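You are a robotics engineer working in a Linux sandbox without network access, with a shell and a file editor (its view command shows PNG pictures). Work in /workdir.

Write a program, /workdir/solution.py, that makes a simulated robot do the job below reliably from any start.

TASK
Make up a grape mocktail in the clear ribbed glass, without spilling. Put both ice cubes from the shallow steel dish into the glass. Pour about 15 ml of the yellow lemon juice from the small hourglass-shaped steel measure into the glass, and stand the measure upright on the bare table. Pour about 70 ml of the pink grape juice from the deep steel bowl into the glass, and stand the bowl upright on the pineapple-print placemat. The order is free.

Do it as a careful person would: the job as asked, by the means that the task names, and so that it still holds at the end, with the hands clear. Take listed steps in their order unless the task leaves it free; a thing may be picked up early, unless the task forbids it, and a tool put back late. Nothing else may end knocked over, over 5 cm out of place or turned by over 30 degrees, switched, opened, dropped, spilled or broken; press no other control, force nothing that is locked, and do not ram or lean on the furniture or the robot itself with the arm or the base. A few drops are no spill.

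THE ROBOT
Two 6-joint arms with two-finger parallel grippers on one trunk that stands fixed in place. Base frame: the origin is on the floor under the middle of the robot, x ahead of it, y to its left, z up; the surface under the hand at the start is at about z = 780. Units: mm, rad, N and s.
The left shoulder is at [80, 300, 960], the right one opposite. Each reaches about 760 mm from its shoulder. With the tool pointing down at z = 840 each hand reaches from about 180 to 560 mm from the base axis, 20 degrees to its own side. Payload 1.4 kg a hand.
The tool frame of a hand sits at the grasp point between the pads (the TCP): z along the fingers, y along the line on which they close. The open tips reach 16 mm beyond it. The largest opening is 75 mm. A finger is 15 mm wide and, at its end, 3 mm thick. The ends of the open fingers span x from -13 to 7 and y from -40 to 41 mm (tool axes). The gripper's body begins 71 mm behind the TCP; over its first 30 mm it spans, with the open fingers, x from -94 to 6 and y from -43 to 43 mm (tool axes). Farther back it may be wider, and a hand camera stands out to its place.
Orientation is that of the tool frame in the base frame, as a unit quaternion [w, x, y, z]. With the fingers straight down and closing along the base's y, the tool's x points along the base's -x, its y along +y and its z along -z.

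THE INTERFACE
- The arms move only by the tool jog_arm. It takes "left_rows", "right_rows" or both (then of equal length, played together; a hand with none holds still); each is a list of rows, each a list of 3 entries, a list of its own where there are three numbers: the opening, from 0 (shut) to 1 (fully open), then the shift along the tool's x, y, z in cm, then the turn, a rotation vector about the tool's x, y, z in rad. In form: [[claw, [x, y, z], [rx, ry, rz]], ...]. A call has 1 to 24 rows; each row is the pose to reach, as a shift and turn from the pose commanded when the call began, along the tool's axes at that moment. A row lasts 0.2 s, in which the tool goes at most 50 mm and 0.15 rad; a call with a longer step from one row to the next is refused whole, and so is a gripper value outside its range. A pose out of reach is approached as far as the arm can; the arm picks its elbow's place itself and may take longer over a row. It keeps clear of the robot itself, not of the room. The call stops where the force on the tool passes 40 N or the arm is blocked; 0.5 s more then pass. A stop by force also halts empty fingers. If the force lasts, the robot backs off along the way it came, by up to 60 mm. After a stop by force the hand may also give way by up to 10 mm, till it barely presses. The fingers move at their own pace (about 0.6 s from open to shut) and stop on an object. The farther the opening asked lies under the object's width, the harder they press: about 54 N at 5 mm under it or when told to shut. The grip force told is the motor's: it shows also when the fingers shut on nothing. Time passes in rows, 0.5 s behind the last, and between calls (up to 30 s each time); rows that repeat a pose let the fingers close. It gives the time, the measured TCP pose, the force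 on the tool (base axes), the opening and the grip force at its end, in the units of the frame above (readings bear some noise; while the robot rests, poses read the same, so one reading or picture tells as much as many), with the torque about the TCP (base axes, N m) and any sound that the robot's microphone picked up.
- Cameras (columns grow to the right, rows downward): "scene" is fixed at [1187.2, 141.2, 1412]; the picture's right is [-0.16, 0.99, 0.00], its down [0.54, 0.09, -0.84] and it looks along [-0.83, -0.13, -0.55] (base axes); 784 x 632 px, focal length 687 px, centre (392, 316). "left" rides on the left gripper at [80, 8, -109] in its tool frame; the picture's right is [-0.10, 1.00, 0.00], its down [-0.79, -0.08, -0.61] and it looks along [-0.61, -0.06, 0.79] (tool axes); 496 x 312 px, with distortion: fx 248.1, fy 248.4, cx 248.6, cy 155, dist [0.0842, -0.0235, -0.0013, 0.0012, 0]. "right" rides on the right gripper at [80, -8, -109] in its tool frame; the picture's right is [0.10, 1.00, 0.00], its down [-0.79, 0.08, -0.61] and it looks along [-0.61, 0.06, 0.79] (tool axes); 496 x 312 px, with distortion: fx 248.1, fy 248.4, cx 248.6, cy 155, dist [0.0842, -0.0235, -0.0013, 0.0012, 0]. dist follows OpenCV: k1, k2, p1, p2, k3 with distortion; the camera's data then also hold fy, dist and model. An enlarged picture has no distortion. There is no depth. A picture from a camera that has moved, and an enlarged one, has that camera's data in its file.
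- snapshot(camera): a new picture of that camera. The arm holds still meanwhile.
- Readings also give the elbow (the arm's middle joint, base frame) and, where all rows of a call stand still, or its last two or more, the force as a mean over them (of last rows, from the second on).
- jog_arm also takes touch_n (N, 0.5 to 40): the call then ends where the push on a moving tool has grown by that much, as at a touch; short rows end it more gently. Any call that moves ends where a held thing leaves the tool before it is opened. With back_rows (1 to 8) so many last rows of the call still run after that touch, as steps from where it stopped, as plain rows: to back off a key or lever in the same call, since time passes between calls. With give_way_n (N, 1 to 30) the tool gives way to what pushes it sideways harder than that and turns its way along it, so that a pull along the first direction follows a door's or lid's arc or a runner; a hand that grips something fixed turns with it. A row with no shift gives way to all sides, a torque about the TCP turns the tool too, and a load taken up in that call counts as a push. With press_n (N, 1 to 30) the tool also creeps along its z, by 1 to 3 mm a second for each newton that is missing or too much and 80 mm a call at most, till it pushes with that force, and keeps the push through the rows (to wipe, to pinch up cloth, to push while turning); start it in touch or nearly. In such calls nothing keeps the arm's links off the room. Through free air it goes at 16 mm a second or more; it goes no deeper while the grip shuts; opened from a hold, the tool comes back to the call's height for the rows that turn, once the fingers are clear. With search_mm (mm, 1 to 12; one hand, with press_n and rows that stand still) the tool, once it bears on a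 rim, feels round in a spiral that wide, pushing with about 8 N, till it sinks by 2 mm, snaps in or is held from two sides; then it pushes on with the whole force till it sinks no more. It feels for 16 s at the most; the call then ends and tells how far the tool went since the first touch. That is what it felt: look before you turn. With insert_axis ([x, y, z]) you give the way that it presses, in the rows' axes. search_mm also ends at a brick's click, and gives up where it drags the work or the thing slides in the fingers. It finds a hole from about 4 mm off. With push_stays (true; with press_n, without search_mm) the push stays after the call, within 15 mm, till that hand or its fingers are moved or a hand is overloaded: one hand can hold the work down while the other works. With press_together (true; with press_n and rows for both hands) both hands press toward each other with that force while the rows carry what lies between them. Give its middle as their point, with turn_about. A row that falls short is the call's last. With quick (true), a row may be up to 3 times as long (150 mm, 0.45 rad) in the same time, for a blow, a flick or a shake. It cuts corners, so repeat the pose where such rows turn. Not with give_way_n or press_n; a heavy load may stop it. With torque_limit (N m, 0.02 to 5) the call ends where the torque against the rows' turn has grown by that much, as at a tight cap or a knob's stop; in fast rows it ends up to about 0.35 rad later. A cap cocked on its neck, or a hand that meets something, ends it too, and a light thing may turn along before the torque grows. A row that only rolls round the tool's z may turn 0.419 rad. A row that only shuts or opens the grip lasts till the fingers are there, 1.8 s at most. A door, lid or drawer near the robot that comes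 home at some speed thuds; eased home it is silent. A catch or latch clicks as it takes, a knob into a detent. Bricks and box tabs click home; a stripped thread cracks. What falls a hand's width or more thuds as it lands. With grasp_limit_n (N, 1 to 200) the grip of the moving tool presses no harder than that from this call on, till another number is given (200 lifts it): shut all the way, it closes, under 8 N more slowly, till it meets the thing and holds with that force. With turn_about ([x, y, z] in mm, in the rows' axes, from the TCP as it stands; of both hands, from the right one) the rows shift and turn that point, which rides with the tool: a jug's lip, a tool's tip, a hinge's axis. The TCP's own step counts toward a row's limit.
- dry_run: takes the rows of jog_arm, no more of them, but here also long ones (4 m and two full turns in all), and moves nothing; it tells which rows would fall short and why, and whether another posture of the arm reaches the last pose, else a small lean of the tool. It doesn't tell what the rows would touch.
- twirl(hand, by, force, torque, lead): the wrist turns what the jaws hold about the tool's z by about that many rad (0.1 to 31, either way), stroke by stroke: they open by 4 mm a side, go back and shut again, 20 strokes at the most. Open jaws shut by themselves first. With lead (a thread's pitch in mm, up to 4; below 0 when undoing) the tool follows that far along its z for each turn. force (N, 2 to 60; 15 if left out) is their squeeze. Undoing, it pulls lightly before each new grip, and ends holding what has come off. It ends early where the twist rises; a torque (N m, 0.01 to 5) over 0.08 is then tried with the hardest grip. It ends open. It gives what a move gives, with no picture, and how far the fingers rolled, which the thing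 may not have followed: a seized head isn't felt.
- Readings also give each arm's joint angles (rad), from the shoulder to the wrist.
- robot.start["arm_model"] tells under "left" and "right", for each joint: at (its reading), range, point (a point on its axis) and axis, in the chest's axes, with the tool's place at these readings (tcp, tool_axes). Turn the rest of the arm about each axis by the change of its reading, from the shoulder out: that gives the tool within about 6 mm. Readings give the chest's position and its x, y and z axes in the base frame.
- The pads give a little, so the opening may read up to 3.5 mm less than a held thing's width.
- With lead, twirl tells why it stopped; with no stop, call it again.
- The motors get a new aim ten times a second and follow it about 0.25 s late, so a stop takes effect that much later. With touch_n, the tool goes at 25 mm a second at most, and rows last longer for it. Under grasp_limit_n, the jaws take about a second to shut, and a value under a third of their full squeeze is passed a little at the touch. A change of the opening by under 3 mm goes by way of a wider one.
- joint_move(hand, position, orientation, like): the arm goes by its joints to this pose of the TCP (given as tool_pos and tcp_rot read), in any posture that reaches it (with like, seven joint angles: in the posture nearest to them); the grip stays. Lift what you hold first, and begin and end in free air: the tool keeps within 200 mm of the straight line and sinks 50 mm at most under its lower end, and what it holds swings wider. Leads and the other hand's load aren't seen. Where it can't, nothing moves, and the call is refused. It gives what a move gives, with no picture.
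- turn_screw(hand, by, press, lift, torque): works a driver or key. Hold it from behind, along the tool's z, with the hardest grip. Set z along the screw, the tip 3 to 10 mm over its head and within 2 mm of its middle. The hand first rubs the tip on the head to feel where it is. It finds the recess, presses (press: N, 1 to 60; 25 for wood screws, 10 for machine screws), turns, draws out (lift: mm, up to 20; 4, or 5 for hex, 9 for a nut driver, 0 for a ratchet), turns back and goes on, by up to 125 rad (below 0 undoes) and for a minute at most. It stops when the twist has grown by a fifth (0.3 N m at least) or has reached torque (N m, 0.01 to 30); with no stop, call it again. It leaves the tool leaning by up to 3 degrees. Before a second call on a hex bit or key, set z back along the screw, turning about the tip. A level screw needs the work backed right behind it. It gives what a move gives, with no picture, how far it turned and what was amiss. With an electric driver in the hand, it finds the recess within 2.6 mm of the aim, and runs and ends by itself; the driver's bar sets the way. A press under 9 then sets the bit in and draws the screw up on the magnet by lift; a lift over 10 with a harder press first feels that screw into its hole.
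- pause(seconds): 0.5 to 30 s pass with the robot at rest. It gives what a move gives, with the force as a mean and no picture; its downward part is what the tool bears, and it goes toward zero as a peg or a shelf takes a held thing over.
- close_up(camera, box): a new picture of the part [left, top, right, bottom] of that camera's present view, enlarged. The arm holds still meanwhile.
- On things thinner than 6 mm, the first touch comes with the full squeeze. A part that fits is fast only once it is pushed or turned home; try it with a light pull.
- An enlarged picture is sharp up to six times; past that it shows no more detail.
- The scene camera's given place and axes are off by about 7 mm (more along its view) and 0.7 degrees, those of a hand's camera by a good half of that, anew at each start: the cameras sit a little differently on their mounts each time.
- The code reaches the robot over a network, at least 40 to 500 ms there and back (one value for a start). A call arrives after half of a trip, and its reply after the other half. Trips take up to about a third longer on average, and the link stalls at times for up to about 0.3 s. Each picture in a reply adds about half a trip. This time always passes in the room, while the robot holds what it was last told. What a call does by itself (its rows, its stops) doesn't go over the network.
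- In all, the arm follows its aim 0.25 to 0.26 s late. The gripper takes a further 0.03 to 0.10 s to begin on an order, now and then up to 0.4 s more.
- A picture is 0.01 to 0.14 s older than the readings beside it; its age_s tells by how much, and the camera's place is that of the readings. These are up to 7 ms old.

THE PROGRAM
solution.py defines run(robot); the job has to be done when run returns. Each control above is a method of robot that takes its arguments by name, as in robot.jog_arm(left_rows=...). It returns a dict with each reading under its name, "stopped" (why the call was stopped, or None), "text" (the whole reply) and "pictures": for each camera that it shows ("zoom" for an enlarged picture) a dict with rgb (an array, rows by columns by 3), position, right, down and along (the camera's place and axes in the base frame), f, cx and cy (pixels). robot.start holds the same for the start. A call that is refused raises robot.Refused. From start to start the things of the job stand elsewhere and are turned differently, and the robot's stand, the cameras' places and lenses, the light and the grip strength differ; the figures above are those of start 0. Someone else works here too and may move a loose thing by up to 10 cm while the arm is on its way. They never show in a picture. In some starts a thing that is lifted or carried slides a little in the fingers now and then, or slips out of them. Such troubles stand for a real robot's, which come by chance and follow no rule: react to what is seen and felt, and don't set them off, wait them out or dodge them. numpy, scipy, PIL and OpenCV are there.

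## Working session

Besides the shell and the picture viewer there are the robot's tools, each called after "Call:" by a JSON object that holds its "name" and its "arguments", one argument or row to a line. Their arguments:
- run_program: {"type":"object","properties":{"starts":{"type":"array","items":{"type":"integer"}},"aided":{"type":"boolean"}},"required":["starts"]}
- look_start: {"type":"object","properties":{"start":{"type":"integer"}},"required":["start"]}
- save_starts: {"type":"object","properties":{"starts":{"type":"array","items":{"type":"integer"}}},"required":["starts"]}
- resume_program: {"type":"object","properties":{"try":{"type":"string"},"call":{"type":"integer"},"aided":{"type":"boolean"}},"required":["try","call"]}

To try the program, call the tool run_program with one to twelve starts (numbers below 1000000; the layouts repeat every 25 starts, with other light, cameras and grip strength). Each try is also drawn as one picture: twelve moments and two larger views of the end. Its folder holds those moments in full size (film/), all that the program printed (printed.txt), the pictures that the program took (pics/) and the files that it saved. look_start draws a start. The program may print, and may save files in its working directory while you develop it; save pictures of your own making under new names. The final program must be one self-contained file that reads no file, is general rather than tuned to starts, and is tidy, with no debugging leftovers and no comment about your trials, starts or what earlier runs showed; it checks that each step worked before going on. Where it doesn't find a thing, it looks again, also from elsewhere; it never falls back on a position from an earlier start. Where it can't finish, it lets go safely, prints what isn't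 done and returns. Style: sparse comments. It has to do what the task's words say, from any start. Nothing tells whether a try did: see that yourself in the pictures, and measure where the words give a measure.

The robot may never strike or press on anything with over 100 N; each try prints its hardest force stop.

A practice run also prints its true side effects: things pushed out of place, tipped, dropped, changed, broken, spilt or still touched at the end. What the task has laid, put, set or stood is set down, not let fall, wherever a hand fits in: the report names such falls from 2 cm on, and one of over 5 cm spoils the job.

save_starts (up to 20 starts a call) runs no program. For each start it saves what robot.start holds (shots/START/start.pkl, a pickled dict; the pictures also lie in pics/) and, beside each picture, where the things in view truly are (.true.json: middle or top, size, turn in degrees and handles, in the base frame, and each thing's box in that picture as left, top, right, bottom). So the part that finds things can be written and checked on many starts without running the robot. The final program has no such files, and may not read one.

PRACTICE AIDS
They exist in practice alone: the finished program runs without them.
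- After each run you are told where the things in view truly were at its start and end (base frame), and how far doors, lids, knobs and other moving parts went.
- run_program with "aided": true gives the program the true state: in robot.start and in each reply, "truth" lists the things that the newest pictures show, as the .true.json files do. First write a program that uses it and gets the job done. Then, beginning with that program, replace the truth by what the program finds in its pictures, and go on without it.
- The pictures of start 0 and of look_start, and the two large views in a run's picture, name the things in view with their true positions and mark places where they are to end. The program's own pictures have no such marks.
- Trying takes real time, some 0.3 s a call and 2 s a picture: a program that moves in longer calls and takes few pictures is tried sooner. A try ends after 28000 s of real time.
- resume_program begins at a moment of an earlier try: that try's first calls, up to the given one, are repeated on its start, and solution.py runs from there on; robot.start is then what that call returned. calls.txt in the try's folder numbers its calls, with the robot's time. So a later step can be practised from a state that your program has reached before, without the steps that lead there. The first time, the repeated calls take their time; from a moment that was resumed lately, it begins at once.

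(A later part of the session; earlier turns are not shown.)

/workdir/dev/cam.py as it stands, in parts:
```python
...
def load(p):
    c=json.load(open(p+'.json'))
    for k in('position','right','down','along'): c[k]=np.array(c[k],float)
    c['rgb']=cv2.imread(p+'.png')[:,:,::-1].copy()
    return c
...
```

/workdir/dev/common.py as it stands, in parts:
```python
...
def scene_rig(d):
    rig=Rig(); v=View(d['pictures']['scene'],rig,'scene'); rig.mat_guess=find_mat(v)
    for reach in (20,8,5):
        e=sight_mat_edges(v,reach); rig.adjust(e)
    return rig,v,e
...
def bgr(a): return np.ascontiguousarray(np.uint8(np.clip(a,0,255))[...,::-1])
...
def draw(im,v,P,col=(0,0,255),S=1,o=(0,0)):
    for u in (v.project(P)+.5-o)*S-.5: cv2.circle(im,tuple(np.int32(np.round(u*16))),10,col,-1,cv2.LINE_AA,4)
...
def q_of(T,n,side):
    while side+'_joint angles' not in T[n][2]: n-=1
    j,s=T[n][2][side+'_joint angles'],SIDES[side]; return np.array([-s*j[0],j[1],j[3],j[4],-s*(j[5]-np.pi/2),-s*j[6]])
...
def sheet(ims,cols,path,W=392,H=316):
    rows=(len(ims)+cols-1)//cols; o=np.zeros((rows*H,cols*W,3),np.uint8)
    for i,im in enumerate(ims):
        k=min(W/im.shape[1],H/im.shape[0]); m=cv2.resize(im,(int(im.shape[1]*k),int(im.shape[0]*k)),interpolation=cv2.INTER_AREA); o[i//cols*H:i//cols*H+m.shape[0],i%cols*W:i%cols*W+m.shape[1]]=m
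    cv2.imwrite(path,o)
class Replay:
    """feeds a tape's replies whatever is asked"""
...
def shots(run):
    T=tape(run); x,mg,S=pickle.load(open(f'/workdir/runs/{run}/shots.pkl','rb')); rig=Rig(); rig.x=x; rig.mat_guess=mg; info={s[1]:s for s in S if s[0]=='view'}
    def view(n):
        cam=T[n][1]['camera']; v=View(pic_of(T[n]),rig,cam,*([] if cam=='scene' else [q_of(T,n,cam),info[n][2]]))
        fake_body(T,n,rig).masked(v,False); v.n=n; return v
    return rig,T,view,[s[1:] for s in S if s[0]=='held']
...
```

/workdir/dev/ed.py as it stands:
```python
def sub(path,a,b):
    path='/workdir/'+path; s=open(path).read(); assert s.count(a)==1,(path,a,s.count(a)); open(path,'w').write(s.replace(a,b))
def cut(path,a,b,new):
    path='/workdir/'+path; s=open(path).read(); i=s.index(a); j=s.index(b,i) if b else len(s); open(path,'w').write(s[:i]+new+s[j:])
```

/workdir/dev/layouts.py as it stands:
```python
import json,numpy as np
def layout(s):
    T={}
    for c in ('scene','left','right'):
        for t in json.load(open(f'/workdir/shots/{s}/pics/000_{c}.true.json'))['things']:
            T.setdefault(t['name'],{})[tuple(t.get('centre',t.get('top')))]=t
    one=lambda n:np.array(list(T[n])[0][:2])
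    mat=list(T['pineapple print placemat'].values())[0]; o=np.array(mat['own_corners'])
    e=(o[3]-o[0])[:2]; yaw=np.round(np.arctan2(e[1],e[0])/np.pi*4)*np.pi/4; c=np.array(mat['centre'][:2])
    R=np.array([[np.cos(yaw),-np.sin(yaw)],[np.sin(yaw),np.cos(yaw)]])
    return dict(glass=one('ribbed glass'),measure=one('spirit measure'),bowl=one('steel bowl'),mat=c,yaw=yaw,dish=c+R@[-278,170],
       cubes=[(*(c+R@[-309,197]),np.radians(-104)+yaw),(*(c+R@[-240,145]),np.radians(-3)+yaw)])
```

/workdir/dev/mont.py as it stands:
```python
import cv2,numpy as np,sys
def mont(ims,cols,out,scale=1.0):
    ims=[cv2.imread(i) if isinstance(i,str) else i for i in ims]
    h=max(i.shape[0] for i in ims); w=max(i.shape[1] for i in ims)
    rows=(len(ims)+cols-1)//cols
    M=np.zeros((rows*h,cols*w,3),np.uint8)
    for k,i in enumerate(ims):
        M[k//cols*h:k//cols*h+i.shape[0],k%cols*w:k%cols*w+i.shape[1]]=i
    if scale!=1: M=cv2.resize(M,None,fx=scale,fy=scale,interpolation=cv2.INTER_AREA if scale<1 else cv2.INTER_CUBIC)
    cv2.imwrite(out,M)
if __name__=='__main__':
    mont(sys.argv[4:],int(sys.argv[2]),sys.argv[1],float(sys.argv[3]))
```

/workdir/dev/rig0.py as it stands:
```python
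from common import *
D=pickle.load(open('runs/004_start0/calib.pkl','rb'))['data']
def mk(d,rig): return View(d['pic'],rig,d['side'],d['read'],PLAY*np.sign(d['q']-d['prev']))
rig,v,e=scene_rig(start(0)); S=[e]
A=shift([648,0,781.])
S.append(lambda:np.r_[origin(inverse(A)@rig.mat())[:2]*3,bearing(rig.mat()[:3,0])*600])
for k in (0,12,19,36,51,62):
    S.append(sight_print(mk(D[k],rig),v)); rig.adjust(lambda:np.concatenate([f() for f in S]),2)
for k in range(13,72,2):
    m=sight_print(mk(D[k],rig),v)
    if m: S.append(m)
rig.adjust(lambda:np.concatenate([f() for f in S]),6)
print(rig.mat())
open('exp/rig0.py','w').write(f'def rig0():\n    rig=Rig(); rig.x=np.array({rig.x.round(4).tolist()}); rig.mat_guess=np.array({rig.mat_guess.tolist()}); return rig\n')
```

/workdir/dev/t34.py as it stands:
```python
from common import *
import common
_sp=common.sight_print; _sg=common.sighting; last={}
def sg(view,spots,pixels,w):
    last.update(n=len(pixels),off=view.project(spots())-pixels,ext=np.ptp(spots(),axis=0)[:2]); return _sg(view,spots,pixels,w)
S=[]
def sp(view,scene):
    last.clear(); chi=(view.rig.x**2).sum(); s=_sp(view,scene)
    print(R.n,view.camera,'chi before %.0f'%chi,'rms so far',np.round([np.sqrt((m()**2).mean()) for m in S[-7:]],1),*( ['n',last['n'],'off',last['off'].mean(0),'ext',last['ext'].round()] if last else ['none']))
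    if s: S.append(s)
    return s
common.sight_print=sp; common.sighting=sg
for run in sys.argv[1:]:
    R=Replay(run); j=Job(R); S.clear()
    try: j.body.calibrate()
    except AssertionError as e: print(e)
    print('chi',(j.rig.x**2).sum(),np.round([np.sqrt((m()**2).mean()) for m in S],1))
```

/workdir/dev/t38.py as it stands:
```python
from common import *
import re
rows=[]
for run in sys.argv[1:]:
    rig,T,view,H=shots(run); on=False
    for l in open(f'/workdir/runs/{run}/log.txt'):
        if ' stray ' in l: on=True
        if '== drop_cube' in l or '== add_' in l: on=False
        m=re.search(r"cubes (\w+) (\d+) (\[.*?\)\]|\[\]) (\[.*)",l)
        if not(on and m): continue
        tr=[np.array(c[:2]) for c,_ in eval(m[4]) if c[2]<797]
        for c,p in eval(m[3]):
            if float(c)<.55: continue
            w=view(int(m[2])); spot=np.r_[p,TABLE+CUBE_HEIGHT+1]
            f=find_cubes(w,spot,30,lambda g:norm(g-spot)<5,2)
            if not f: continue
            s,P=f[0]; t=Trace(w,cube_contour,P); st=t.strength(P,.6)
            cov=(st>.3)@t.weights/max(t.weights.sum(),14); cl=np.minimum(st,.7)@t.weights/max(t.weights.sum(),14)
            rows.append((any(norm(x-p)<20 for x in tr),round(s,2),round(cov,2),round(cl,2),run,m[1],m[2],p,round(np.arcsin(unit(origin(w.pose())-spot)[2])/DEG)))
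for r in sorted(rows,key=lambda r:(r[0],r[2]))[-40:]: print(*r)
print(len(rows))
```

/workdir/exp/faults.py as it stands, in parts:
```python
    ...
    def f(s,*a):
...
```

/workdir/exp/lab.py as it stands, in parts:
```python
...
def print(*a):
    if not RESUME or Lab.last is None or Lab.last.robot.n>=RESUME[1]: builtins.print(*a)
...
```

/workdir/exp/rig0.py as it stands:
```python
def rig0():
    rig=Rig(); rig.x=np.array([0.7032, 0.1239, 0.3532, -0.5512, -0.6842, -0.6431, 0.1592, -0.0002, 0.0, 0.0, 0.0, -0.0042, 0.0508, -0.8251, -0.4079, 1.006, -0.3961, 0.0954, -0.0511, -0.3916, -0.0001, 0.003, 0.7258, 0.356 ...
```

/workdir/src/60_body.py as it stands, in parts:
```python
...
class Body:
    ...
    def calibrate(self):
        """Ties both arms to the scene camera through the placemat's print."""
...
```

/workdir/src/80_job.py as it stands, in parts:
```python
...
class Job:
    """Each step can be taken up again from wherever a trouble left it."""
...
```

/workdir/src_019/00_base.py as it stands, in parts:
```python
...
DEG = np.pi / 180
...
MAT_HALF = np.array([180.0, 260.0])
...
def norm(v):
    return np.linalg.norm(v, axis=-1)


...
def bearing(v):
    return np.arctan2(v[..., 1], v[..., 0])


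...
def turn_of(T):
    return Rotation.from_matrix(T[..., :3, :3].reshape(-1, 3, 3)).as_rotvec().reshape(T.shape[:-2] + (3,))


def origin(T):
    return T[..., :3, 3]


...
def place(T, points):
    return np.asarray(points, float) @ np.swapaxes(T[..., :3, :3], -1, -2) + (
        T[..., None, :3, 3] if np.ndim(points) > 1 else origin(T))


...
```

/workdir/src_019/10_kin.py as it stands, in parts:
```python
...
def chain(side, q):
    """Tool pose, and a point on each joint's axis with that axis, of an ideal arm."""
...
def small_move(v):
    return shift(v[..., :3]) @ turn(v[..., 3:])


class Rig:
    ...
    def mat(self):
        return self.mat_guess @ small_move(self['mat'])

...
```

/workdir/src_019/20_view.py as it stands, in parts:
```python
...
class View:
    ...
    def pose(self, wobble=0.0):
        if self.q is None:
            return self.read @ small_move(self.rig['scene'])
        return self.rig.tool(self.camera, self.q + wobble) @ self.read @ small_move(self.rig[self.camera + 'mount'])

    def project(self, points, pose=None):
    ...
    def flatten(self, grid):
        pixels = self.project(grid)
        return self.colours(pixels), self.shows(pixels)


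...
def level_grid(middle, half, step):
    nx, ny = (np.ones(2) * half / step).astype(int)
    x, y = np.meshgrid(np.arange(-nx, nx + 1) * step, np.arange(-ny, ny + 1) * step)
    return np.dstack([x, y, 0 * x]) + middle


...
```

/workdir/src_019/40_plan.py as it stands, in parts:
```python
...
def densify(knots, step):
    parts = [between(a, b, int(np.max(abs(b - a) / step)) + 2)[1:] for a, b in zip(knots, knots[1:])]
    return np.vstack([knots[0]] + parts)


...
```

View /workdir/view/a.png

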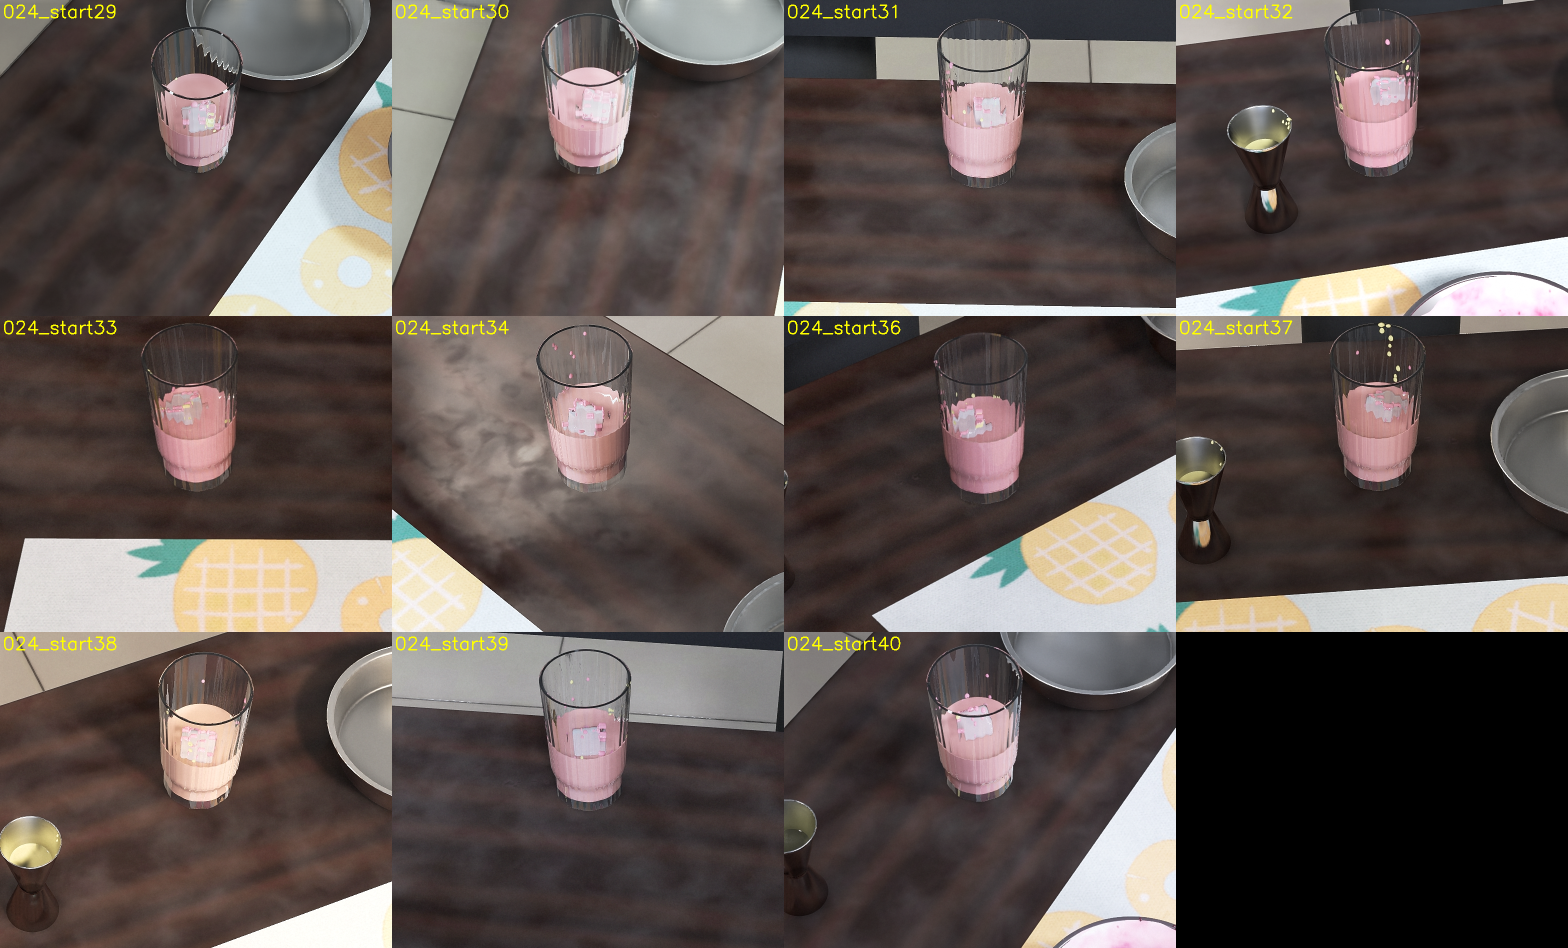

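```bash
cd /workdir && export OMP_NUM_THREADS=1; grep "slipped out\|did not get hold" runs/018_start[05]/printed.txt | cut -c1-200; python - <<'E'
import sys; sys.path.insert(0,'dev')
from ed import *
sub('dev/t38.py',"cov=(st>.3)@t.weights/max(t.weights.sum(),14); cl=np.minimum(st,.7)@t.weights/max(t.weights.sum(),14)",
"""col=w.flatten(level_grid(origin(P),8,1.))[0].reshape(-1,3); cov=float(np.percentile(col.min(1),25))
            out=t.points[:,:2]; k=np.int32(np.round(bearing(out)/(np.pi/2)))%4; hor=np.arange(72)<48
            cl=sorted(float((st*t.weights)[(k==i)&hor].sum()/max(t.weights[(k==i)&hor].sum(),1)) for i in range(4))[1]""")
sub('dev/t38.py',"[-40:]","[-24:]")
E
cd dev && python t38.py 024_start29 024_start30 024_start31 024_start32 024_start33
```

```text
runs/018_start0/printed.txt:79 !! take_cube the fingers did not get hold of the ice cube
runs/018_start5/printed.txt:104 !! take_cube the fingers did not get hold of the ice cube
False 0.8 186.79 0.0 024_start32 right 154 [241.0, -202.0] 72
False 0.7 190.84 0.14 024_start31 left 598 [178.0, 311.0] 74
False 0.84 191.12 0.0 024_start32 right 219 [241.0, -173.0] 75
False 0.6 193.56 0.47 024_start32 scene 213 [572.0, -150.0] 53
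False 0.6 193.7 0.48 024_start32 scene 148 [572.0, -150.0] 53
False 0.6 193.86 0.48 024_start32 scene 266 [572.0, -150.0] 53
False 0.59 194.03 0.49 024_start32 scene 247 [572.0, -169.0] 53
False 0.62 196.38 0.5 024_start32 scene 586 [573.0, -150.0] 53
False 0.61 196.56 0.49 024_start32 scene 546 [573.0, -150.0] 53
False 0.62 197.27 0.5 024_start32 scene 464 [573.0, -151.0] 53
False 0.62 197.41 0.5 024_start32 scene 509 [573.0, -150.0] 53
False 0.8 197.44 0.0 024_start32 right 219 [240.0, -200.0] 72
False 0.6 203.43 0.44 024_start32 scene 185 [572.0, -150.0] 53
False 0.59 203.69 0.43 024_start32 scene 303 [572.0, -150.0] 53
False 0.56 219.2 0.56 024_start31 left 561 [525.0, 201.0] 87
False 0.56 226.08 0.56 024_start31 left 158 [525.0, 201.0] 87
False 0.57 227.93 0.34 024_start32 left 244 [242.0, 107.0] 60
False 0.61 233.57 0.15 024_start30 scene 133 [523.0, 41.0] 59
True 0.63 178.95 0.3 024_start29 left 154 [477.0, 91.0] 57
True 0.95 183.44 0.89 024_start29 scene 142 [482.0, 92.0] 58
True 1.03 191.5 0.9 024_start29 left 145 [482.0, 94.0] 87
True 0.7 211.69 0.51 024_start30 left 138 [341.0, 222.0] 81
True 0.81 224.35 0.58 024_start30 left 148 [340.0, 223.0] 57
True 0.76 242.83 0.49 024_start30 left 137 [342.0, 222.0] 80
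86
```

```bash
cd /workdir && awk '$1>=168 && $1<=215' runs/024_start30/log.txt | grep "glass\|==" | sed 's/\.0\([],]\)/\1/g; s/  */ /g' | cut -c1-140;  echo; grep "locate glass\|== \|search" runs/024_start39/log.txt | sed 's/\.0\([],]\)/\1/g; s/  */ /g' | cut -c1-110 | head -12
```

```text
 168 279 == add_juice measure
 169 279 fit glass scene 169 [-0.1 -0.1 0. ] 0.77 shown 1.0
 169 279 locate glass [351.6 172.5 895. ] [([358, 170, 838], 0)]
 170 279 == take measure
 175 297 fit glass right 175 [5.5 9.7 0. ] 0.68 shown 1.0
 177 300 fit glass right 177 [4.3 8.9 0. ] 0.74 shown 1.0
 177 300 search glass
 179 300 fit glass right 179 [1.3 3. 0. ] 0.74 shown 1.0
 181 302 fit glass right 181 [3.4 4.5 0. ] 0.70 shown 1.0
 181 302 locate glass [357. 182.3 895. ] [([358, 170, 838], 0)]
 181 302 !! come_above Moved the glass has been moved ['come_above', 'check', 'check']
 181 302 == add_juice measure
 182 302 fit glass right 182 [1.2 0.6 0. ] 0.70 shown 1.0
 182 302 locate glass [358.2 182.9 895. ] [([358, 170, 838], 0)]
 183 302 == take measure
 190 328 fit glass right 190 [-1.4 -0. 0. ] 0.70 shown 1.0
 190 328 locate glass [356.8 182.8 895. ] [([358, 170, 838], 0)]
 204 349 == pour measure
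 208 357 fit glass scene 207 [-5.2 -9.8 0. ] 0.68 shown 1.0
 208 357 fit glass left 208 [ -5.1 -11.1 0. ] 0.78 shown 0.6
 208 357 search glass
 211 357 fit glass scene 210 [-0.7 0.2 0. ] 0.75 shown 1.0
 211 357 fit glass left 211 [-0.5 -1. 0. ] 0.80 shown 0.6
 211 357 locate glass [351.8 171.5 895. ] [([358, 170, 838], 0)]
 211 357 !! come_above Moved the glass has been moved ['come_above', 'check', 'check']
 213 361 == add_juice measure
 213 361 == pour measure

 40 102 search glass
 44 107 locate glass [ 332.1 -241.1 895. ] [([335, -239, 838], 0)]
 44 107 search ice dish
 47 107 search measure
 50 107 search bowl
 54 119 == add_ice 
 55 119 locate glass [ 331. -241. 895.] [([335, -239, 838], 0)]
 60 131 == take_cube 
 64 143 locate glass [ 331. -241.1 895. ] [([335, -239, 838], 0)]
 78 165 == drop_cube 
 82 172 locate glass [ 332.4 -240.9 895. ] [([335, -239, 838], 0)]
 84 172 search ice dish
```

```bash
cd /workdir && export OMP_NUM_THREADS=1; grep -h calibrated runs/024_*/log.txt | awk '{printf $5" "}'; echo; cd dev; python t34.py 024_start30 | tail -9 | cut -c1-200; cd ..; awk '$1>=168 && $1<=270' runs/024_start30/log.txt | grep "right\|HELD" | sed 's/\.0\([],]\)/\1/g; s/  */ /g' | cut -c1-160 | head -50
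```

```text
17 26 30 30 24 19 360 21 7 28 27 17 
21 left chi before 6 rms so far [0.2 0.1 0.1 0.1 0.2 0.1] n 126 off [-0.45  0.81] ext [332. 380.]
25 right chi before 6 rms so far [0.2 0.1 0.1 0.1 0.2 0.1 0.2] n 117 off [14.06  1.27] ext [365. 485.]
28 right chi before 15 rms so far [0.1 0.1 0.2 0.2 0.1 0.2 0.1] n 87 off [ 0.41 -1.01] ext [316. 168.]
30 right chi before 16 rms so far [0.1 0.1 0.2 0.1 0.2 0.1 0.2] n 97 off [-2.37 -0.55] ext [270. 218.]
32 right chi before 24 rms so far [0.1 0.2 0.1 0.2 0.2 0.2 0.2] n 94 off [0.21 1.63] ext [324. 503.]
35 right chi before 26 rms so far [0.2 0.1 0.2 0.2 0.2 0.2 0.2] n 131 off [-1.23 -0.81] ext [284. 430.]
37 right chi before 26 rms so far [0.1 0.2 0.2 0.2 0.2 0.2 0.1] n 93 off [29.3  -6.58] ext [318. 213.]
39 right chi before 27 rms so far [0.2 0.2 0.3 0.3 0.3 0.2 4.7] n 95 off [-1.77 -0.28] ext [201. 453.]
chi 26.46467535416747 [0.2 0.1 0.1 0.1 0.2 0.1 0.2 0.2 0.3 0.3 0.3 0.2 4.8 0.2]
 174 297 elsewhere right True
 175 297 fit glass right 175 [5.5 9.7 0. ] 0.68 shown 1.0
 176 300 elsewhere right True
 177 300 fit glass right 177 [4.3 8.9 0. ] 0.74 shown 1.0
 179 300 fit glass right 179 [1.3 3. 0. ] 0.74 shown 1.0
 180 302 elsewhere right True
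 181 302 fit glass right 181 [3.4 4.5 0. ] 0.70 shown 1.0
 182 302 fit glass right 182 [1.2 0.6 0. ] 0.70 shown 1.0
 189 328 elsewhere right True
 190 328 fit glass right 190 [-1.4 -0. 0. ] 0.70 shown 1.0
 220 365 HELD [383.8 225.1 965.5] tilt 0.8 true [([390, 224, 964], 1)] change [-1. 0.7 3.7] [-0.4 -0.6 -0.3] opening 24.5
 224 372 HELD [377.3 212.4 905.4] tilt 18.3 true [([383, 212, 903], 18)] change [-0. -0.3 0.5] [-0. -0.1 -1.9] opening 24.4
 231 380 HELD [379. 214.5 908. ] tilt 57.1 true [([386, 214, 907], 57)] change [ 0.2 -0.4 -0. ] [-0.3 -0.3 -0.1] opening 24.2
 235 386 HELD [383.1 224.9 863. ] tilt 1.0 true [([389, 223, 861], 1)] change [-1. -0.2 -0.5] [ 0.1 -0.6 -0.5] opening 24.1
 240 401 elsewhere right True
 241 401 fit glass right 241 [ 4.8 11.7 0. ] 0.67 shown 1.0
 242 406 elsewhere right True
 243 406 fit glass right 243 [5.5 9.2 0. ] 0.70 shown 1.0
 245 406 fit glass right 245 [1.8 0.7 0. ] 0.72 shown 1.0
 246 411 elsewhere right True
 247 411 fit glass right 247 [1.3 1.1 0. ] 0.73 shown 1.0
 251 426 elsewhere right True
 252 426 fit glass right 252 [0.1 1.9 0. ] 0.70 shown 1.0
 256 434 HELD [ 330.1 -100.5 847.5] tilt 0.8 true [([335, -102, 844], 1)] change [ 0.1 0.1 -1.1] [ 0.4 -0.7 -0.4] opening 23.4
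```

```bash
cd /workdir && cat src/50_arm.py; grep -n "def viewpoints" -A24 src/40_plan.py
```

```text
# Moving

FRICTION = np.array([.0045, .012, .008, .007, .007, .0055])
FREE, CARRY, CREEP = (190, .6, 1), (110, .4, 3), (55, .25, 2)


class Arm:
    """Plays joint paths as rows, leading each joint by its friction and by its droop under a load."""

    def __init__(self, robot, rig, side):
        self.robot, self.rig, self.side = robot, rig, side
        self.take(robot.start)
        self.aim, self.goal, self.claw = self.q, self.q, self.opening
        self.drift, self.trim = np.zeros((2, 6))
        self.carry()

    def carry(self, cargo=(), mass=0.0):
        self.cargo, self.mass = np.reshape(cargo, (-1, 3)), mass

    def take(self, reply):
        j, s = reply[self.side + '_joint angles'], SIDES[self.side]
        self.q = np.array([-s * j[0], j[1], j[3], j[4], -s * (j[5] - np.pi / 2), -s * j[6]])
        self.opening = reply[self.side + '_opening']

    def actual(self):
        """The joints' readings, with what the load and friction add to their flex."""
        own, droop = own_torque(self.side, self.q), self.droop(self.q)
        return self.q + flex(own + STIFFNESS * droop, STIFFNESS * (self.q - self.aim - droop)) - flex(own)

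    def tool(self):
        return self.rig.tool(self.side, self.actual())

    def droop(self, q):
        T, points, axes = chain(self.side, q)
        middle = self.cargo.sum(0) / max(len(self.cargo), 1)
        return weight_torque(points, axes, place(T, middle), self.mass) / STIFFNESS

    def send(self, aims, **options):
        aims = np.vstack([self.aim, np.clip(aims, LOW - [0, 0, .1, 0, .02, 0], HIGH)])
        T = chain(self.side, aims)[0]
        steps = inverse(T[:-1]) @ T[1:]
        longest = 3 if options.get('quick') else 1
        splits = (np.maximum(norm(origin(steps)) / 47, norm(turn_of(steps)) / .14) / longest).astype(int) + 2
        aims = np.vstack([between(a, b, n)[1:] for a, b, n in zip(aims, aims[1:], splits)])
        for first in range(0, len(aims), 24):
            part = aims[first:first + 24]
            moves = inverse(chain(self.side, self.aim)[0]) @ chain(self.side, part)[0]
            rows = [[float(np.clip(self.claw / 75, 0, 1)), (origin(m) / 10).tolist(), turn_of(m).tolist()]
                    for m in moves]
            reply = self.robot.jog_arm(**{self.side + '_rows': rows}, **options)
            self.take(reply)
            self.aim = part[-1]
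            if reply['stopped']:
                self.regain(reply[self.side + '_joint angles'])
                raise Trouble(f'the {self.side} arm was {reply["stopped"]}')

    def regain(self, like):
        """A stop leaves the commanded pose unknown; this commands the pose that the arm is in."""
        self.aim, self.goal, self.trim = self.q - self.droop(self.q), self.q, np.zeros(6)
        T = chain(self.side, self.aim)[0]
        with suppress(self.robot.Refused):
            self.take(self.robot.joint_move(hand=self.side, position=origin(T).tolist(), like=list(like),
                                            orientation=np.roll(Rotation.from_matrix(T[:3, :3]).as_quat(), 1).tolist()))

    def lead(self, goals):
        aims = []
        for goal, droop in zip(goals, self.droop(goals)):
            self.drift = np.clip(self.drift + (goal - self.goal) / .002, -1, 1)
            self.trim = self.trim * np.exp(-abs(goal - self.goal).max() / .5)
            self.goal = goal
            aims.append(goal + FRICTION * self.drift - droop + self.trim)
        return np.array(aims)

    def follow(self, path, pace=FREE):
        path = np.vstack([self.goal, path])
        if leeway(path[1:]).min() < -.02:
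            raise Trouble(f'a pose is out of reach of the {self.side} arm')
        T = chain(self.side, path)[0]
        steps = inverse(T[:-1]) @ T[1:]
        spans = np.max([norm(origin(steps)) / pace[0], norm(turn_of(steps)) / pace[1],
                        abs(np.diff(path, axis=0)).max(1) / max(1.5 * pace[1], .3)], 0)
        clock = np.r_[0, np.cumsum(spans + 1e-6)] / .2
        ramp = pace[2]
        calls = int(clock[-1] / (23 - ramp)) + 1
        count = max(int(clock[-1] / calls) + 1 + ramp, 2)
        rate = np.minimum(np.minimum(np.arange(count), np.arange(count)[::-1]), ramp) + 1.0
        for call in range(calls):
            times = (call + np.cumsum(rate) / rate.sum()) * clock[-1] / calls
            goals = np.column_stack([np.interp(times, clock, joint) for joint in path.T])
            self.send(self.lead(goals), **({'quick': True} if pace[1] > .7 else {}))

    def line(self, T, pace=CREEP):
        start = self.rig.tool(self.side, self.goal)
        moves = between(np.zeros(6), np.r_[origin(inverse(start) @ T), turn_of(inverse(start) @ T)], 16)
        self.follow(self.rig.joints(self.side, start @ small_move(moves[1:])), pace)

    def settle(self, within=1.5):
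        for _ in range(4):
            miss = inverse(self.tool()) @ self.rig.tool(self.side, self.goal)
            if norm(origin(miss)) < within and norm(turn_of(miss)) < within / 120:
                break
            error = self.goal - self.actual()
            wrong = abs(error) > [.001, .0015, .0015, .003, .003, .003]
            onward = wrong & (error * self.drift > .7 * abs(error))
            self.trim = np.clip(self.trim + np.where(onward, .9, .4) * error * wrong, -.06, .06)
            self.drift = np.where(wrong, np.sign(error), self.drift)
            self.send(self.lead(np.array([self.goal])))

    def grip(self, opening, **options):
        self.claw = opening
        self.send([self.aim] * 2, **options)


167:def viewpoints(room, lens, targets, lowest=38 * DEG, count=4000):
168-    """Clear postures whose camera has a target in the free part of its picture, and the camera's poses."""
169-    rng = np.random.default_rng(0)
170-
171-    def some(low, high):
172-        return rng.uniform(low, high, count)
173-
174-    target = targets[rng.integers(0, len(targets), count)]
175-    cameras = (shift(target) @ turn(UP, some(0, 2 * np.pi)) @ turn(Y, np.pi / 2 + some(lowest, 87 * DEG))
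176-               @ shift(np.outer(some(240, 440), -UP)) @ turn(UP, some(0, 2 * np.pi))
177-               @ turn(X, some(-23 * DEG, -17 * DEG)) @ turn(Y, some(-25 * DEG, 25 * DEG)))
178-    q = room.rig.joints(room.side, cameras @ inverse(lens.read))
179-    good = leeway(q) > .12
180-    good[good] = room.gap(q[good]) > 35
181-    q, cameras, target = q[good], cameras[good], target[good]
182-    sight = np.swapaxes(between(target, origin(cameras), 12), 0, 1), np.linspace(45, 0, 12)
183-    balls, radii = arm_balls(room.rig, room.side, q)
184-    good = np.minimum(ball_gap(*sight, balls[:, :12], radii[:12]), ball_gap(*sight, *room.other) + 45) > 0
185-    return q[good], cameras[good]
186-
187-
188-def pour_poses(vessel, glass, direction, spin, tilt, clear=8.0):
189-    """The vessel tilted toward a direction, its lip over the glass and its wall just clear of the rim."""
190-    inset = np.interp(tilt, *vessel.insets)
191-    depth = np.linspace(0, vessel.height, 180)
```

```bash
cd /workdir && export OMP_NUM_THREADS=1; cat > dev/t39.py <<'E'
from common import *
import common
_sg=common.sighting; D=[]
def sg(view,spots,pixels,w):
    m=_sg(view,spots,pixels,w); a=j.body.arms[view.camera]; D.append((view,spots,pixels,m,R.n,a.aim.copy(),a.q.copy())); return m
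common.sighting=sg
for run in sys.argv[1:]:
    D.clear(); R=Replay(run); j=Job(R)
    try: j.body.calibrate()
    except Exception as e: print(run,'replay',repr(e)[:60]); continue
    out=[]
    for view,spots,pixels,m,n,aim,q in D:
        P=view.pose(); f=least_squares(lambda e:(view.project(spots(),P@small_move(e))-pixels).ravel(),np.zeros(6))
        rms=np.sqrt((m()**2).mean()); age=R.T[n][2]['pictures'][view.camera].get('age_s')
        out.append((run,n,view.camera,rms,q,aim,f.x,age))
        if rms>.45: print(run,n,view.camera,'rms %.1f'%rms,'q',q,'aim-q',((aim-q)/DEG).round(1),'cam',f.x[:3].round(),(f.x[3:]/DEG).round(1),'age',age,flush=True)
    pickle.dump(out,open(f'/tmp/cal_{run}.pkl','wb'))
E
cd dev; A=$(ls ../runs | grep "^01[89]"); B=$(ls ../runs | grep "^020\|^024"); (timeout 560 python t39.py $A > /tmp/a.txt &  timeout 560 python t39.py $B > /tmp/b.txt; wait); cat /tmp/a.txt /tmp/b.txt; ls /tmp/cal_* | wc -l
```

```text
018_start4 13 left rms 0.5 q [-0.02 -0.23  2.29  0.14  0.47 -1.56] aim-q [ 0.2  0.2  0.4 -0.4  0.3 -0.2] cam [ 4. -1.  1.] [-0.1 -0.4 -0.2] age 0.033
018_start4 22 left rms 0.6 q [-0.1   0.32  1.66  0.28 -0.26  0.61] aim-q [-0.3  0.7  0.2 -0.6 -0.7 -0.3] cam [-2. -0.  0.] [-0.1  0.   0.6] age 0.036
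018_start4 42 right rms 0.5 q [0.87 0.87 0.73 0.88 0.19 0.45] aim-q [ 0.2 -0.4  1.7 -0.7  0.1  0.3] cam [ 1. -2. -1.] [-0.2 -0.2 -0.1] age 0.043
019_start10 33 right rms 2.6 q [ 0.14  0.86  0.61  1.19  0.05 -0.14] aim-q [ 0.2  0.6 -0.8  0.5  0.4  0.4] cam [-1. -9. -2.] [1.7 0.3 0.2] age 0.04
019_start11 14 left rms 0.7 q [-1.07 -0.09  1.94  0.74 -0.44 -1.31] aim-q [-0.2 -0.9  0.7 -0.3 -0.2 -0.2] cam [ 0.  5. -1.] [ 0.5 -0.1 -0.2] age 0.096
019_start14 9 left rms 0.6 q [-0.84  0.22  2.2  -0.51 -0.58  1.6 ] aim-q [-0.2  0.8  0.2 -0.7 -0.4  0.3] cam [ 0.  1. -1.] [ 0.  -0.1  0.1] age 0.082
019_start14 21 left rms 0.5 q [-0.5  -0.08  2.16  0.04  0.08  1.76] aim-q [ 0.3 -0.3  0.3 -0.4  0.4  0.4] cam [ 1. -2. -0.] [-0.2 -0.1 -0.2] age 0.089
019_start16 15 left rms 0.5 q [-1.    0.49  1.27  0.73  0.17 -0.22] aim-q [-0.3 -0.9  0.3  0.  -0.4 -0.4] cam [ 0. -0.  0.] [ 0.  -0.1  0. ] age 0.027
019_start8 12 left rms 0.6 q [ 0.02  0.77  0.94  1.37  0.66 -1.8 ] aim-q [ 0.1  0.7 -0.2  0.1  0.5 -0.2] cam [-13.   0.   0.] [ 0.1  2.2 -0.1] age 0.04
019_start8 39 right rms 0.5 q [-0.05 -0.39  2.14  0.75 -0.35  0.19] aim-q [-0.1 -0.4  0.8 -0.7 -0.  -0.5] cam [-0. -0.  0.] [-0.1 -0.2 -0. ] age 0.044
019_start9 17 left rms 0.7 q [-0.53  0.46  1.11  1.38 -0.2  -1.74] aim-q [ 0.2 -0.7 -0.4  0.4  0.3  0.2] cam [-0. -6. -1.] [-0.8 -0.1  0.6] age 0.09
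019_start9 20 left rms 0.5 q [-0.65 -0.21  2.66 -0.57 -0.4   1.67] aim-q [ 0.  -0.4  0.3 -0.3 -0.2  0.5] cam [-1. -1. -1.] [ 0.2  0.  -0.1] age 0.107
020_start21 29 right rms 0.6 q [ 0.9   0.41  1.45  1.11  0.99 -0.3 ] aim-q [ 0.5  0.7 -0.5  0.5  0.5  0.4] cam [-2.  2. -0.] [0.1 0.2 0.2] age 0.045
020_start21 33 right rms 0.6 q [ 0.46 -0.6   2.67  0.13  0.53 -1.31] aim-q [-0.4  0.1  0.7 -0.7  0.1 -0.3] cam [ 1.  0. -1.] [ 0.4 -0.2  0.1] age 0.038
020_start23 25 left rms 0.8 q [-0.51  0.9   0.74  0.72 -0.32  1.1 ] aim-q [-0.1 -0.4 -1.   1.  -0.5 -0.6] cam [-5. 11. -4.] [1.3 0.4 0.8] age 0.033
020_start26 15 left rms 0.6 q [-1.03  0.26  1.56  0.75 -0.42 -1.27] aim-q [-0.1 -0.7  0.3 -0.2 -0.4  0.4] cam [-1.  0. -0.] [-0.   0.2  0.1] age 0.031
020_start28 29 right rms 0.7 q [ 1.09 -0.67  2.61  0.71  0.92 -0.65] aim-q [0.3 0.3 0.5 0.6 1.  0.1] cam [ 3. -1.  1.] [ 0.1 -0.3 -0. ] age 0.042
024_start30 37 right rms 4.8 q [ 0.16  1.02  0.59  0.6  -0.43 -1.32] aim-q [-0.2  0.  -0.5 -0.5 -0.5  0.3] cam [19. -9.  2.] [0.5 1.2 3. ] age 0.042
024_start33 17 left rms 0.6 q [0.08 0.86 0.71 1.07 0.78 1.47] aim-q [-0.  -1.   0.9 -0.9  0.3  0.1] cam [-1.  1.  1.] [ 0.1 -0.1 -0. ] age 0.042
024_start35 27 right rms 1.6 q [ 0.16  1.08  0.59  0.96 -0.95  1.68] aim-q [ 0.2  1.3 -1.2  1.4 -0.6  0.6] cam [ 9. -1.  6.] [-0.7 -2.5  0.9] age 0.047
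024_start35 30 right rms 1.7 q [ 0.66 -0.3   2.28  0.37  0.43 -1.94] aim-q [ 0.3 -0.3  0.4 -0.5  0.4 -0.1] cam [24. -6. 11.] [ 0.1 -1.3 -0.1] age 0.035
024_start35 32 right rms 2.2 q [-0.24  0.59  1.32  0.5  -0.73 -1.66] aim-q [ 0.   0.7 -0.8  0.3 -0.3  0.8] cam [13. 10.  3.] [ 0.6 -1.5 -2.4] age 0.038
024_start35 35 right rms 0.8 q [ 0.33  0.58  0.81  1.41  0.23 -0.08] aim-q [ 0.3 -0.1 -0.1  0.1  0.3  0.4] cam [ 4. -4. -8.] [-1.2 -0.6 -0.3] age 0.021
024_start35 37 right rms 2.1 q [0.12 0.45 1.6  0.2  0.08 1.79] aim-q [ 0.2  0.3  1.  -0.9 -0.2  0.4] cam [ 8. -2. -4.] [-1.8 -0.5 -0.6] age 0.034
024_start35 40 right rms 1.3 q [ 0.02  0.19  1.91  0.75 -0.64  1.67] aim-q [ 0.3  0.4 -0.6 -0.  -0.4  0.4] cam [ -5. -10.   2.] [-0.   1.2 -0.2] age 0.032
024_start35 42 right rms 0.8 q [ 0.22  0.41  1.21  1.31 -0.12  1.83] aim-q [ 0.2  0.4 -0.5  0.3  0.2  0.3] cam [ 1.  5. -3.] [ 0.9  0.3 -0.4] age 0.048
024_start37 41 right rms 0.5 q [0.77 0.02 1.96 0.48 0.12 0.38] aim-q [ 0.3 -0.2  0.  -0.4  0.8  0.2] cam [ 1. -0. -0.] [-0.   0.  -0.1] age 0.017
024_start38 23 left rms 0.5 q [-0.88  0.84  0.6   1.28 -0.15  0.94] aim-q [-0.1  0.1  0.3 -0.  -0.2  0.2] cam [ 1. -2. -1.] [ 0.   0.  -0.1] age 0.105
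42
```

```bash
cd /workdir/dev && export OMP_NUM_THREADS=1; cat > t40.py <<'E'
from common import *
D=sum((pickle.load(open(f,'rb')) for f in glob.glob('/tmp/cal_*.pkl')),[])
for run,n,cam,rms,q,aim,x,age in sorted(D,key=lambda d:d[4][2])[:26]:
    print(run,n,cam[0],'%.1f'%rms,q,((aim-q)/DEG).round(1),'%.0f'%norm(x[:3]))
print(len(D))
rig,T,view,H=shots('024_start30'); g=np.array([351.6,172.5,895])
for n in (37,39,175,177,181,190,241,243,247,252):
    w=view(n); d=origin(w.pose())-g; print(n,w.q,d.round(),origin(w.read),turn_of(w.read)/DEG)
for n in (36,37,38): print(n,T[n][0],{k:v for k,v in T[n][2].items() if k.startswith('right') or k.startswith('chest') or k=='clock'})
E
python t40.py | cut -c1-520
```

```text
019_start7 10 l 0.1 [-0.65  1.03  0.54  1.32 -0.89  1.87] [-0.1 -0.2  1.5 -1.  -0.6  0.5] 1
024_start33 15 l 0.2 [-0.92  0.95  0.54  1.42 -0.56  1.24] [-0.3 -0.   0.5 -0.4 -0.5  0.4] 0
020_start28 26 r 0.2 [-0.33  1.06  0.55  0.99 -0.85  1.83] [ 0.1  0.4  0.6 -0.6 -0.6  0.1] 1
024_start34 15 l 0.1 [-0.29  0.97  0.55  1.28  0.74 -1.39] [ 0.4  0.4 -0.1  0.3  0.4 -0.1] 1
020_start25 9 l 0.2 [ 0.12  1.08  0.55  1.4   0.83 -1.69] [-0.3  0.1  0.8 -0.7  0.7 -0.7] 1
019_start11 12 l 0.1 [-0.12  1.06  0.55  1.07  0.95 -0.82] [ 0.3  0.7 -0.3  0.2  0.7 -0.3] 0
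024_start35 22 l 0.2 [-0.69  0.83  0.56  1.29  0.07 -0.33] [ 0.3 -0.6  1.3 -0.5  0.3 -0.5] 1
019_start11 19 l 0.2 [-0.35  0.88  0.56  1.02 -0.23  1.45] [-0.   0.9 -0.9  0.6 -0.5  0.4] 1
018_start7 10 l 0.1 [-0.65  1.03  0.56  1.3  -0.89  1.88] [-0.  -0.2  0.3 -0.1 -0.5  0.2] 0
018_start2 10 l 0.1 [-1.04  1.05  0.56  1.44 -0.85  1.7 ] [-0.1 -1.1  2.7 -1.2 -0.5  0.6] 1
020_start25 32 r 0.4 [0.87 0.94 0.56 1.19 0.34 1.9 ] [-0.   1.3 -1.4  0.7  0.6 -0.1] 0
019_start9 36 r 0.2 [ 0.36  0.85  0.56  1.4   0.28 -1.07] [ 0.1  1.5 -1.6  1.   0.5  0.3] 1
024_start39 12 l 0.1 [-0.49  0.97  0.57  1.34  0.41 -1.35] [ 0.4  0.9 -0.6  0.4  0.3 -0.4] 1
019_start17 38 r 0.1 [-0.29  1.04  0.58  1.41 -0.55  1.77] [-0.   0.2  0.9 -0.4 -0.8 -0.1] 1
024_start31 20 l 0.1 [-0.01  0.81  0.58  1.38 -0.25  1.87] [ 0.4  1.5 -2.1  1.6 -0.4  0.3] 1
018_start1 12 l 0.2 [-0.53  0.93  0.58  1.22  0.42 -0.95] [ 0.1  1.5 -1.9  1.2  0.6 -0.4] 2
024_start40 30 r 0.2 [ 0.52  0.95  0.58  1.39  0.43 -1.48] [-0.1 -0.1  1.  -0.6 -0.2 -0.4] 1
024_start40 20 l 0.2 [-0.86  0.95  0.59  1.19 -0.7   1.91] [-0.1 -0.1  1.5 -0.9 -0.4  0.6] 0
024_start30 37 r 4.8 [ 0.16  1.02  0.59  0.6  -0.43 -1.32] [-0.2  0.  -0.5 -0.5 -0.5  0.3] 21
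020_start22 10 l 0.1 [-0.76  0.99  0.59  1.38 -0.72  1.41] [-0.3  1.  -1.5  0.7 -0.6  0.2] 1
018_start1 36 r 0.1 [0.74 1.02 0.59 0.71 0.32 1.62] [ 0.2  1.6 -2.2  1.2  0.1  0.5] 0
024_start35 27 r 1.6 [ 0.16  1.08  0.59  0.96 -0.95  1.68] [ 0.2  1.3 -1.2  1.4 -0.6  0.6] 11
020_start18 29 r 0.2 [-0.2   0.99  0.59  1.39 -0.63  1.41] [-0.   1.3 -1.1  0.5 -0.6  0. ] 1
024_start38 36 r 0.2 [ 0.69  0.84  0.59  1.33  0.39 -1.09] [ 0.2  0.9 -0.9  0.6  0.4 -0.3] 0
019_start14 38 r 0.2 [-0.3   0.96  0.59  1.39 -0.42  1.36] [ 0.1  1.3 -1.3  0.5 -0.3 -0.2] 2
024_start38 10 l 0.2 [-0.86  1.02  0.6   0.58 -0.7   1.59] [-0.1  0.3  0.5 -0.6 -0.5  0.3] 2
588
37 [ 0.16  1.02  0.59  0.6  -0.43 -1.33] [ 328. -467.  101.] [  83.24   -3.71 -108.52] [-30.83 -27.16  81.79]
39 [ 0.56  0.56  1.09  1.26  0.18 -1.78] [ 171. -345.  218.] [  79.28   -6.69 -107.74] [-31.13 -27.43  81.12]
175 [ 1.01 -0.2   1.63  0.98 -0.18 -0.46] [-140. -328.  241.] [  78.9    -7.71 -110.92] [-30.57 -27.76  80.97]
177 [ 1.43 -0.22  1.85  0.94  0.48 -1.16] [-131. -286.  281.] [  79.84   -8.65 -110.86] [-30.51 -27.72  81.04]
181 [ 1.36 -0.44  2.05  0.61  0.41 -1.52] [-108. -296.  299.] [  80.17   -8.68 -110.14] [-30.55 -27.89  81.07]
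190 [ 1.34 -0.42  2.05  0.59  0.4  -1.53] [-103. -290.  297.] [  79.79   -9.51 -110.65] [-30.5  -27.76  81.  ]
241 [ 1.   -0.22  1.63  0.99 -0.17 -0.47] [-140. -333.  243.] [  78.82   -7.91 -110.7 ] [-30.58 -27.75  81.01]
243 [ 1.16 -0.37  2.16  0.55  0.26  1.68] [-268. -162.  201.] [  80.29   -6.77 -110.85] [-30.71 -27.64  81.07]
247 [ 1.02 -0.18  1.61  0.97 -0.17 -0.46] [-136. -321.  239.] [  79.08   -7.61 -110.74] [-30.5  -27.82  81.11]
252 [ 1.01 -0.18  1.6   0.98 -0.17 -0.46] [-135. -322.  243.] [  78.92   -7.06 -110.6 ] [-30.64 -27.6   80.98]
36 jog_arm {'clock': 90.7, 'right_tool_pos': [727.7, -161.0, 993.4], 'right_tcp_rot': [-0.471, 0.661, -0.578, 0.082], 'right_wrist_force': [3.6, 0.3, 0.5], 'right_torque': [-0.05, 0.07, 0.03], 'right_opening': 75.0, 'right_grasp_force': 0.0, 'right_joint angles': [0.161, 1.023, 0.0, 0.59, 0.597, 1.14, -1.325], 'right_elbow': [301.8, -261.0, 1096.9], "right joints allow a turn about the tool's z of": [0.175, -0.698], 'chest position': [0.0, 0.1, 959.9], 'chest axes': [[1.0, -0.0001, 0.0], [0.0001, 1.0, 0.0], [0.0, 0
37 snapshot {}
38 jog_arm {'clock': 95.5, 'right_tool_pos': [495.8, -111.1, 1000.0], 'right_tcp_rot': [-0.038, 0.908, -0.393, 0.138], 'right_wrist_force': [5.7, 3.5, 3.3], 'right_torque': [0.12, 0.02, 0.01], 'right_opening': 75.0, 'right_grasp_force': 0.0, 'right_joint angles': [0.562, 0.562, 0.0, 1.094, 1.264, 1.754, -1.782], 'right_elbow': [196.1, -214.1, 1182.9], "right joints allow a turn about the tool's z of": [1.222, -0.175], 'chest position': [0.0, 0.1, 959.9], 'chest axes': [[1.0, 0.0, 0.0], [0.0, 1.0, 0.0], [0.0, 0.0, 1
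```

```bash
cd /workdir/dev && export OMP_NUM_THREADS=1; cat > t41.py <<'E'
from common import *
ims=[]
for run,n in (('024_start30',37),('019_start10',33),('020_start23',25),('019_start8',12)):
    rig,T,view,H=shots(run); w=view(n)
    im=cv2.resize(bgr(w.rgb),None,fx=1.4,fy=1.4); c=np.c_[np.array([[1,1],[1,-1],[-1,-1],[-1,1],[1,1]])*MAT_HALF,np.zeros(5)]
    draw(im,w,place(rig.mat(),densify(c,4)),(0,0,255),1.4); ims.append(im); s=w.camera
    print(run,origin(w.read),turn_of(w.read)/DEG, T[n-1][2][s+'_tool_pos'],origin(chain(s,q_of(T,n,s))[0]))
    m=n-2
    while 'clock' not in T[m][2]: m-=1
    print('  rows',len(T[n-1][1][s+'_rows']),'dt',T[n-1][2]['clock']-T[m][2]['clock'],'from',q_of(T,m,s),T[n][2]['text'][:300])
sheet(ims,2,'/workdir/view/a.png',700,440)
E
python t41.py
```

```text
024_start30 [  83.24   -3.71 -108.52] [-30.83 -27.16  81.79] [727.7, -161.0, 993.4] [ 727.65 -160.46  993.58]
  rows 15 dt 5.5 from [ 1.28  0.84  0.94  1.    0.87 -1.53] taken
019_start10 [  81.36   -7.35 -110.09] [-30.05 -27.07  81.23] [585.9, -237.8, 982.4] [ 585.81 -237.77  982.24]
  rows 16 dt 5.700000000000003 from [ 0.14 -0.02  2.14  0.03 -0.23 -1.75] taken
020_start23 [  80.42    7.38 -109.74] [-28.34 -31.29  91.81] [641.5, 76.0, 996.8] [641.62  75.89 996.62]
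  rows 9 dt 3.299999999999997 from [-0.36  1.04  0.78  0.03  0.3   1.63] taken
019_start8 [  79.98    7.51 -108.68] [-28.49 -31.34  91.76] [539.0, 175.2, 998.9] [539.26 175.53 999.39]
  rows 20 dt 4.600000000000001 from [-0.26  0.3   1.63  0.42  0.24 -0.23] taken
```

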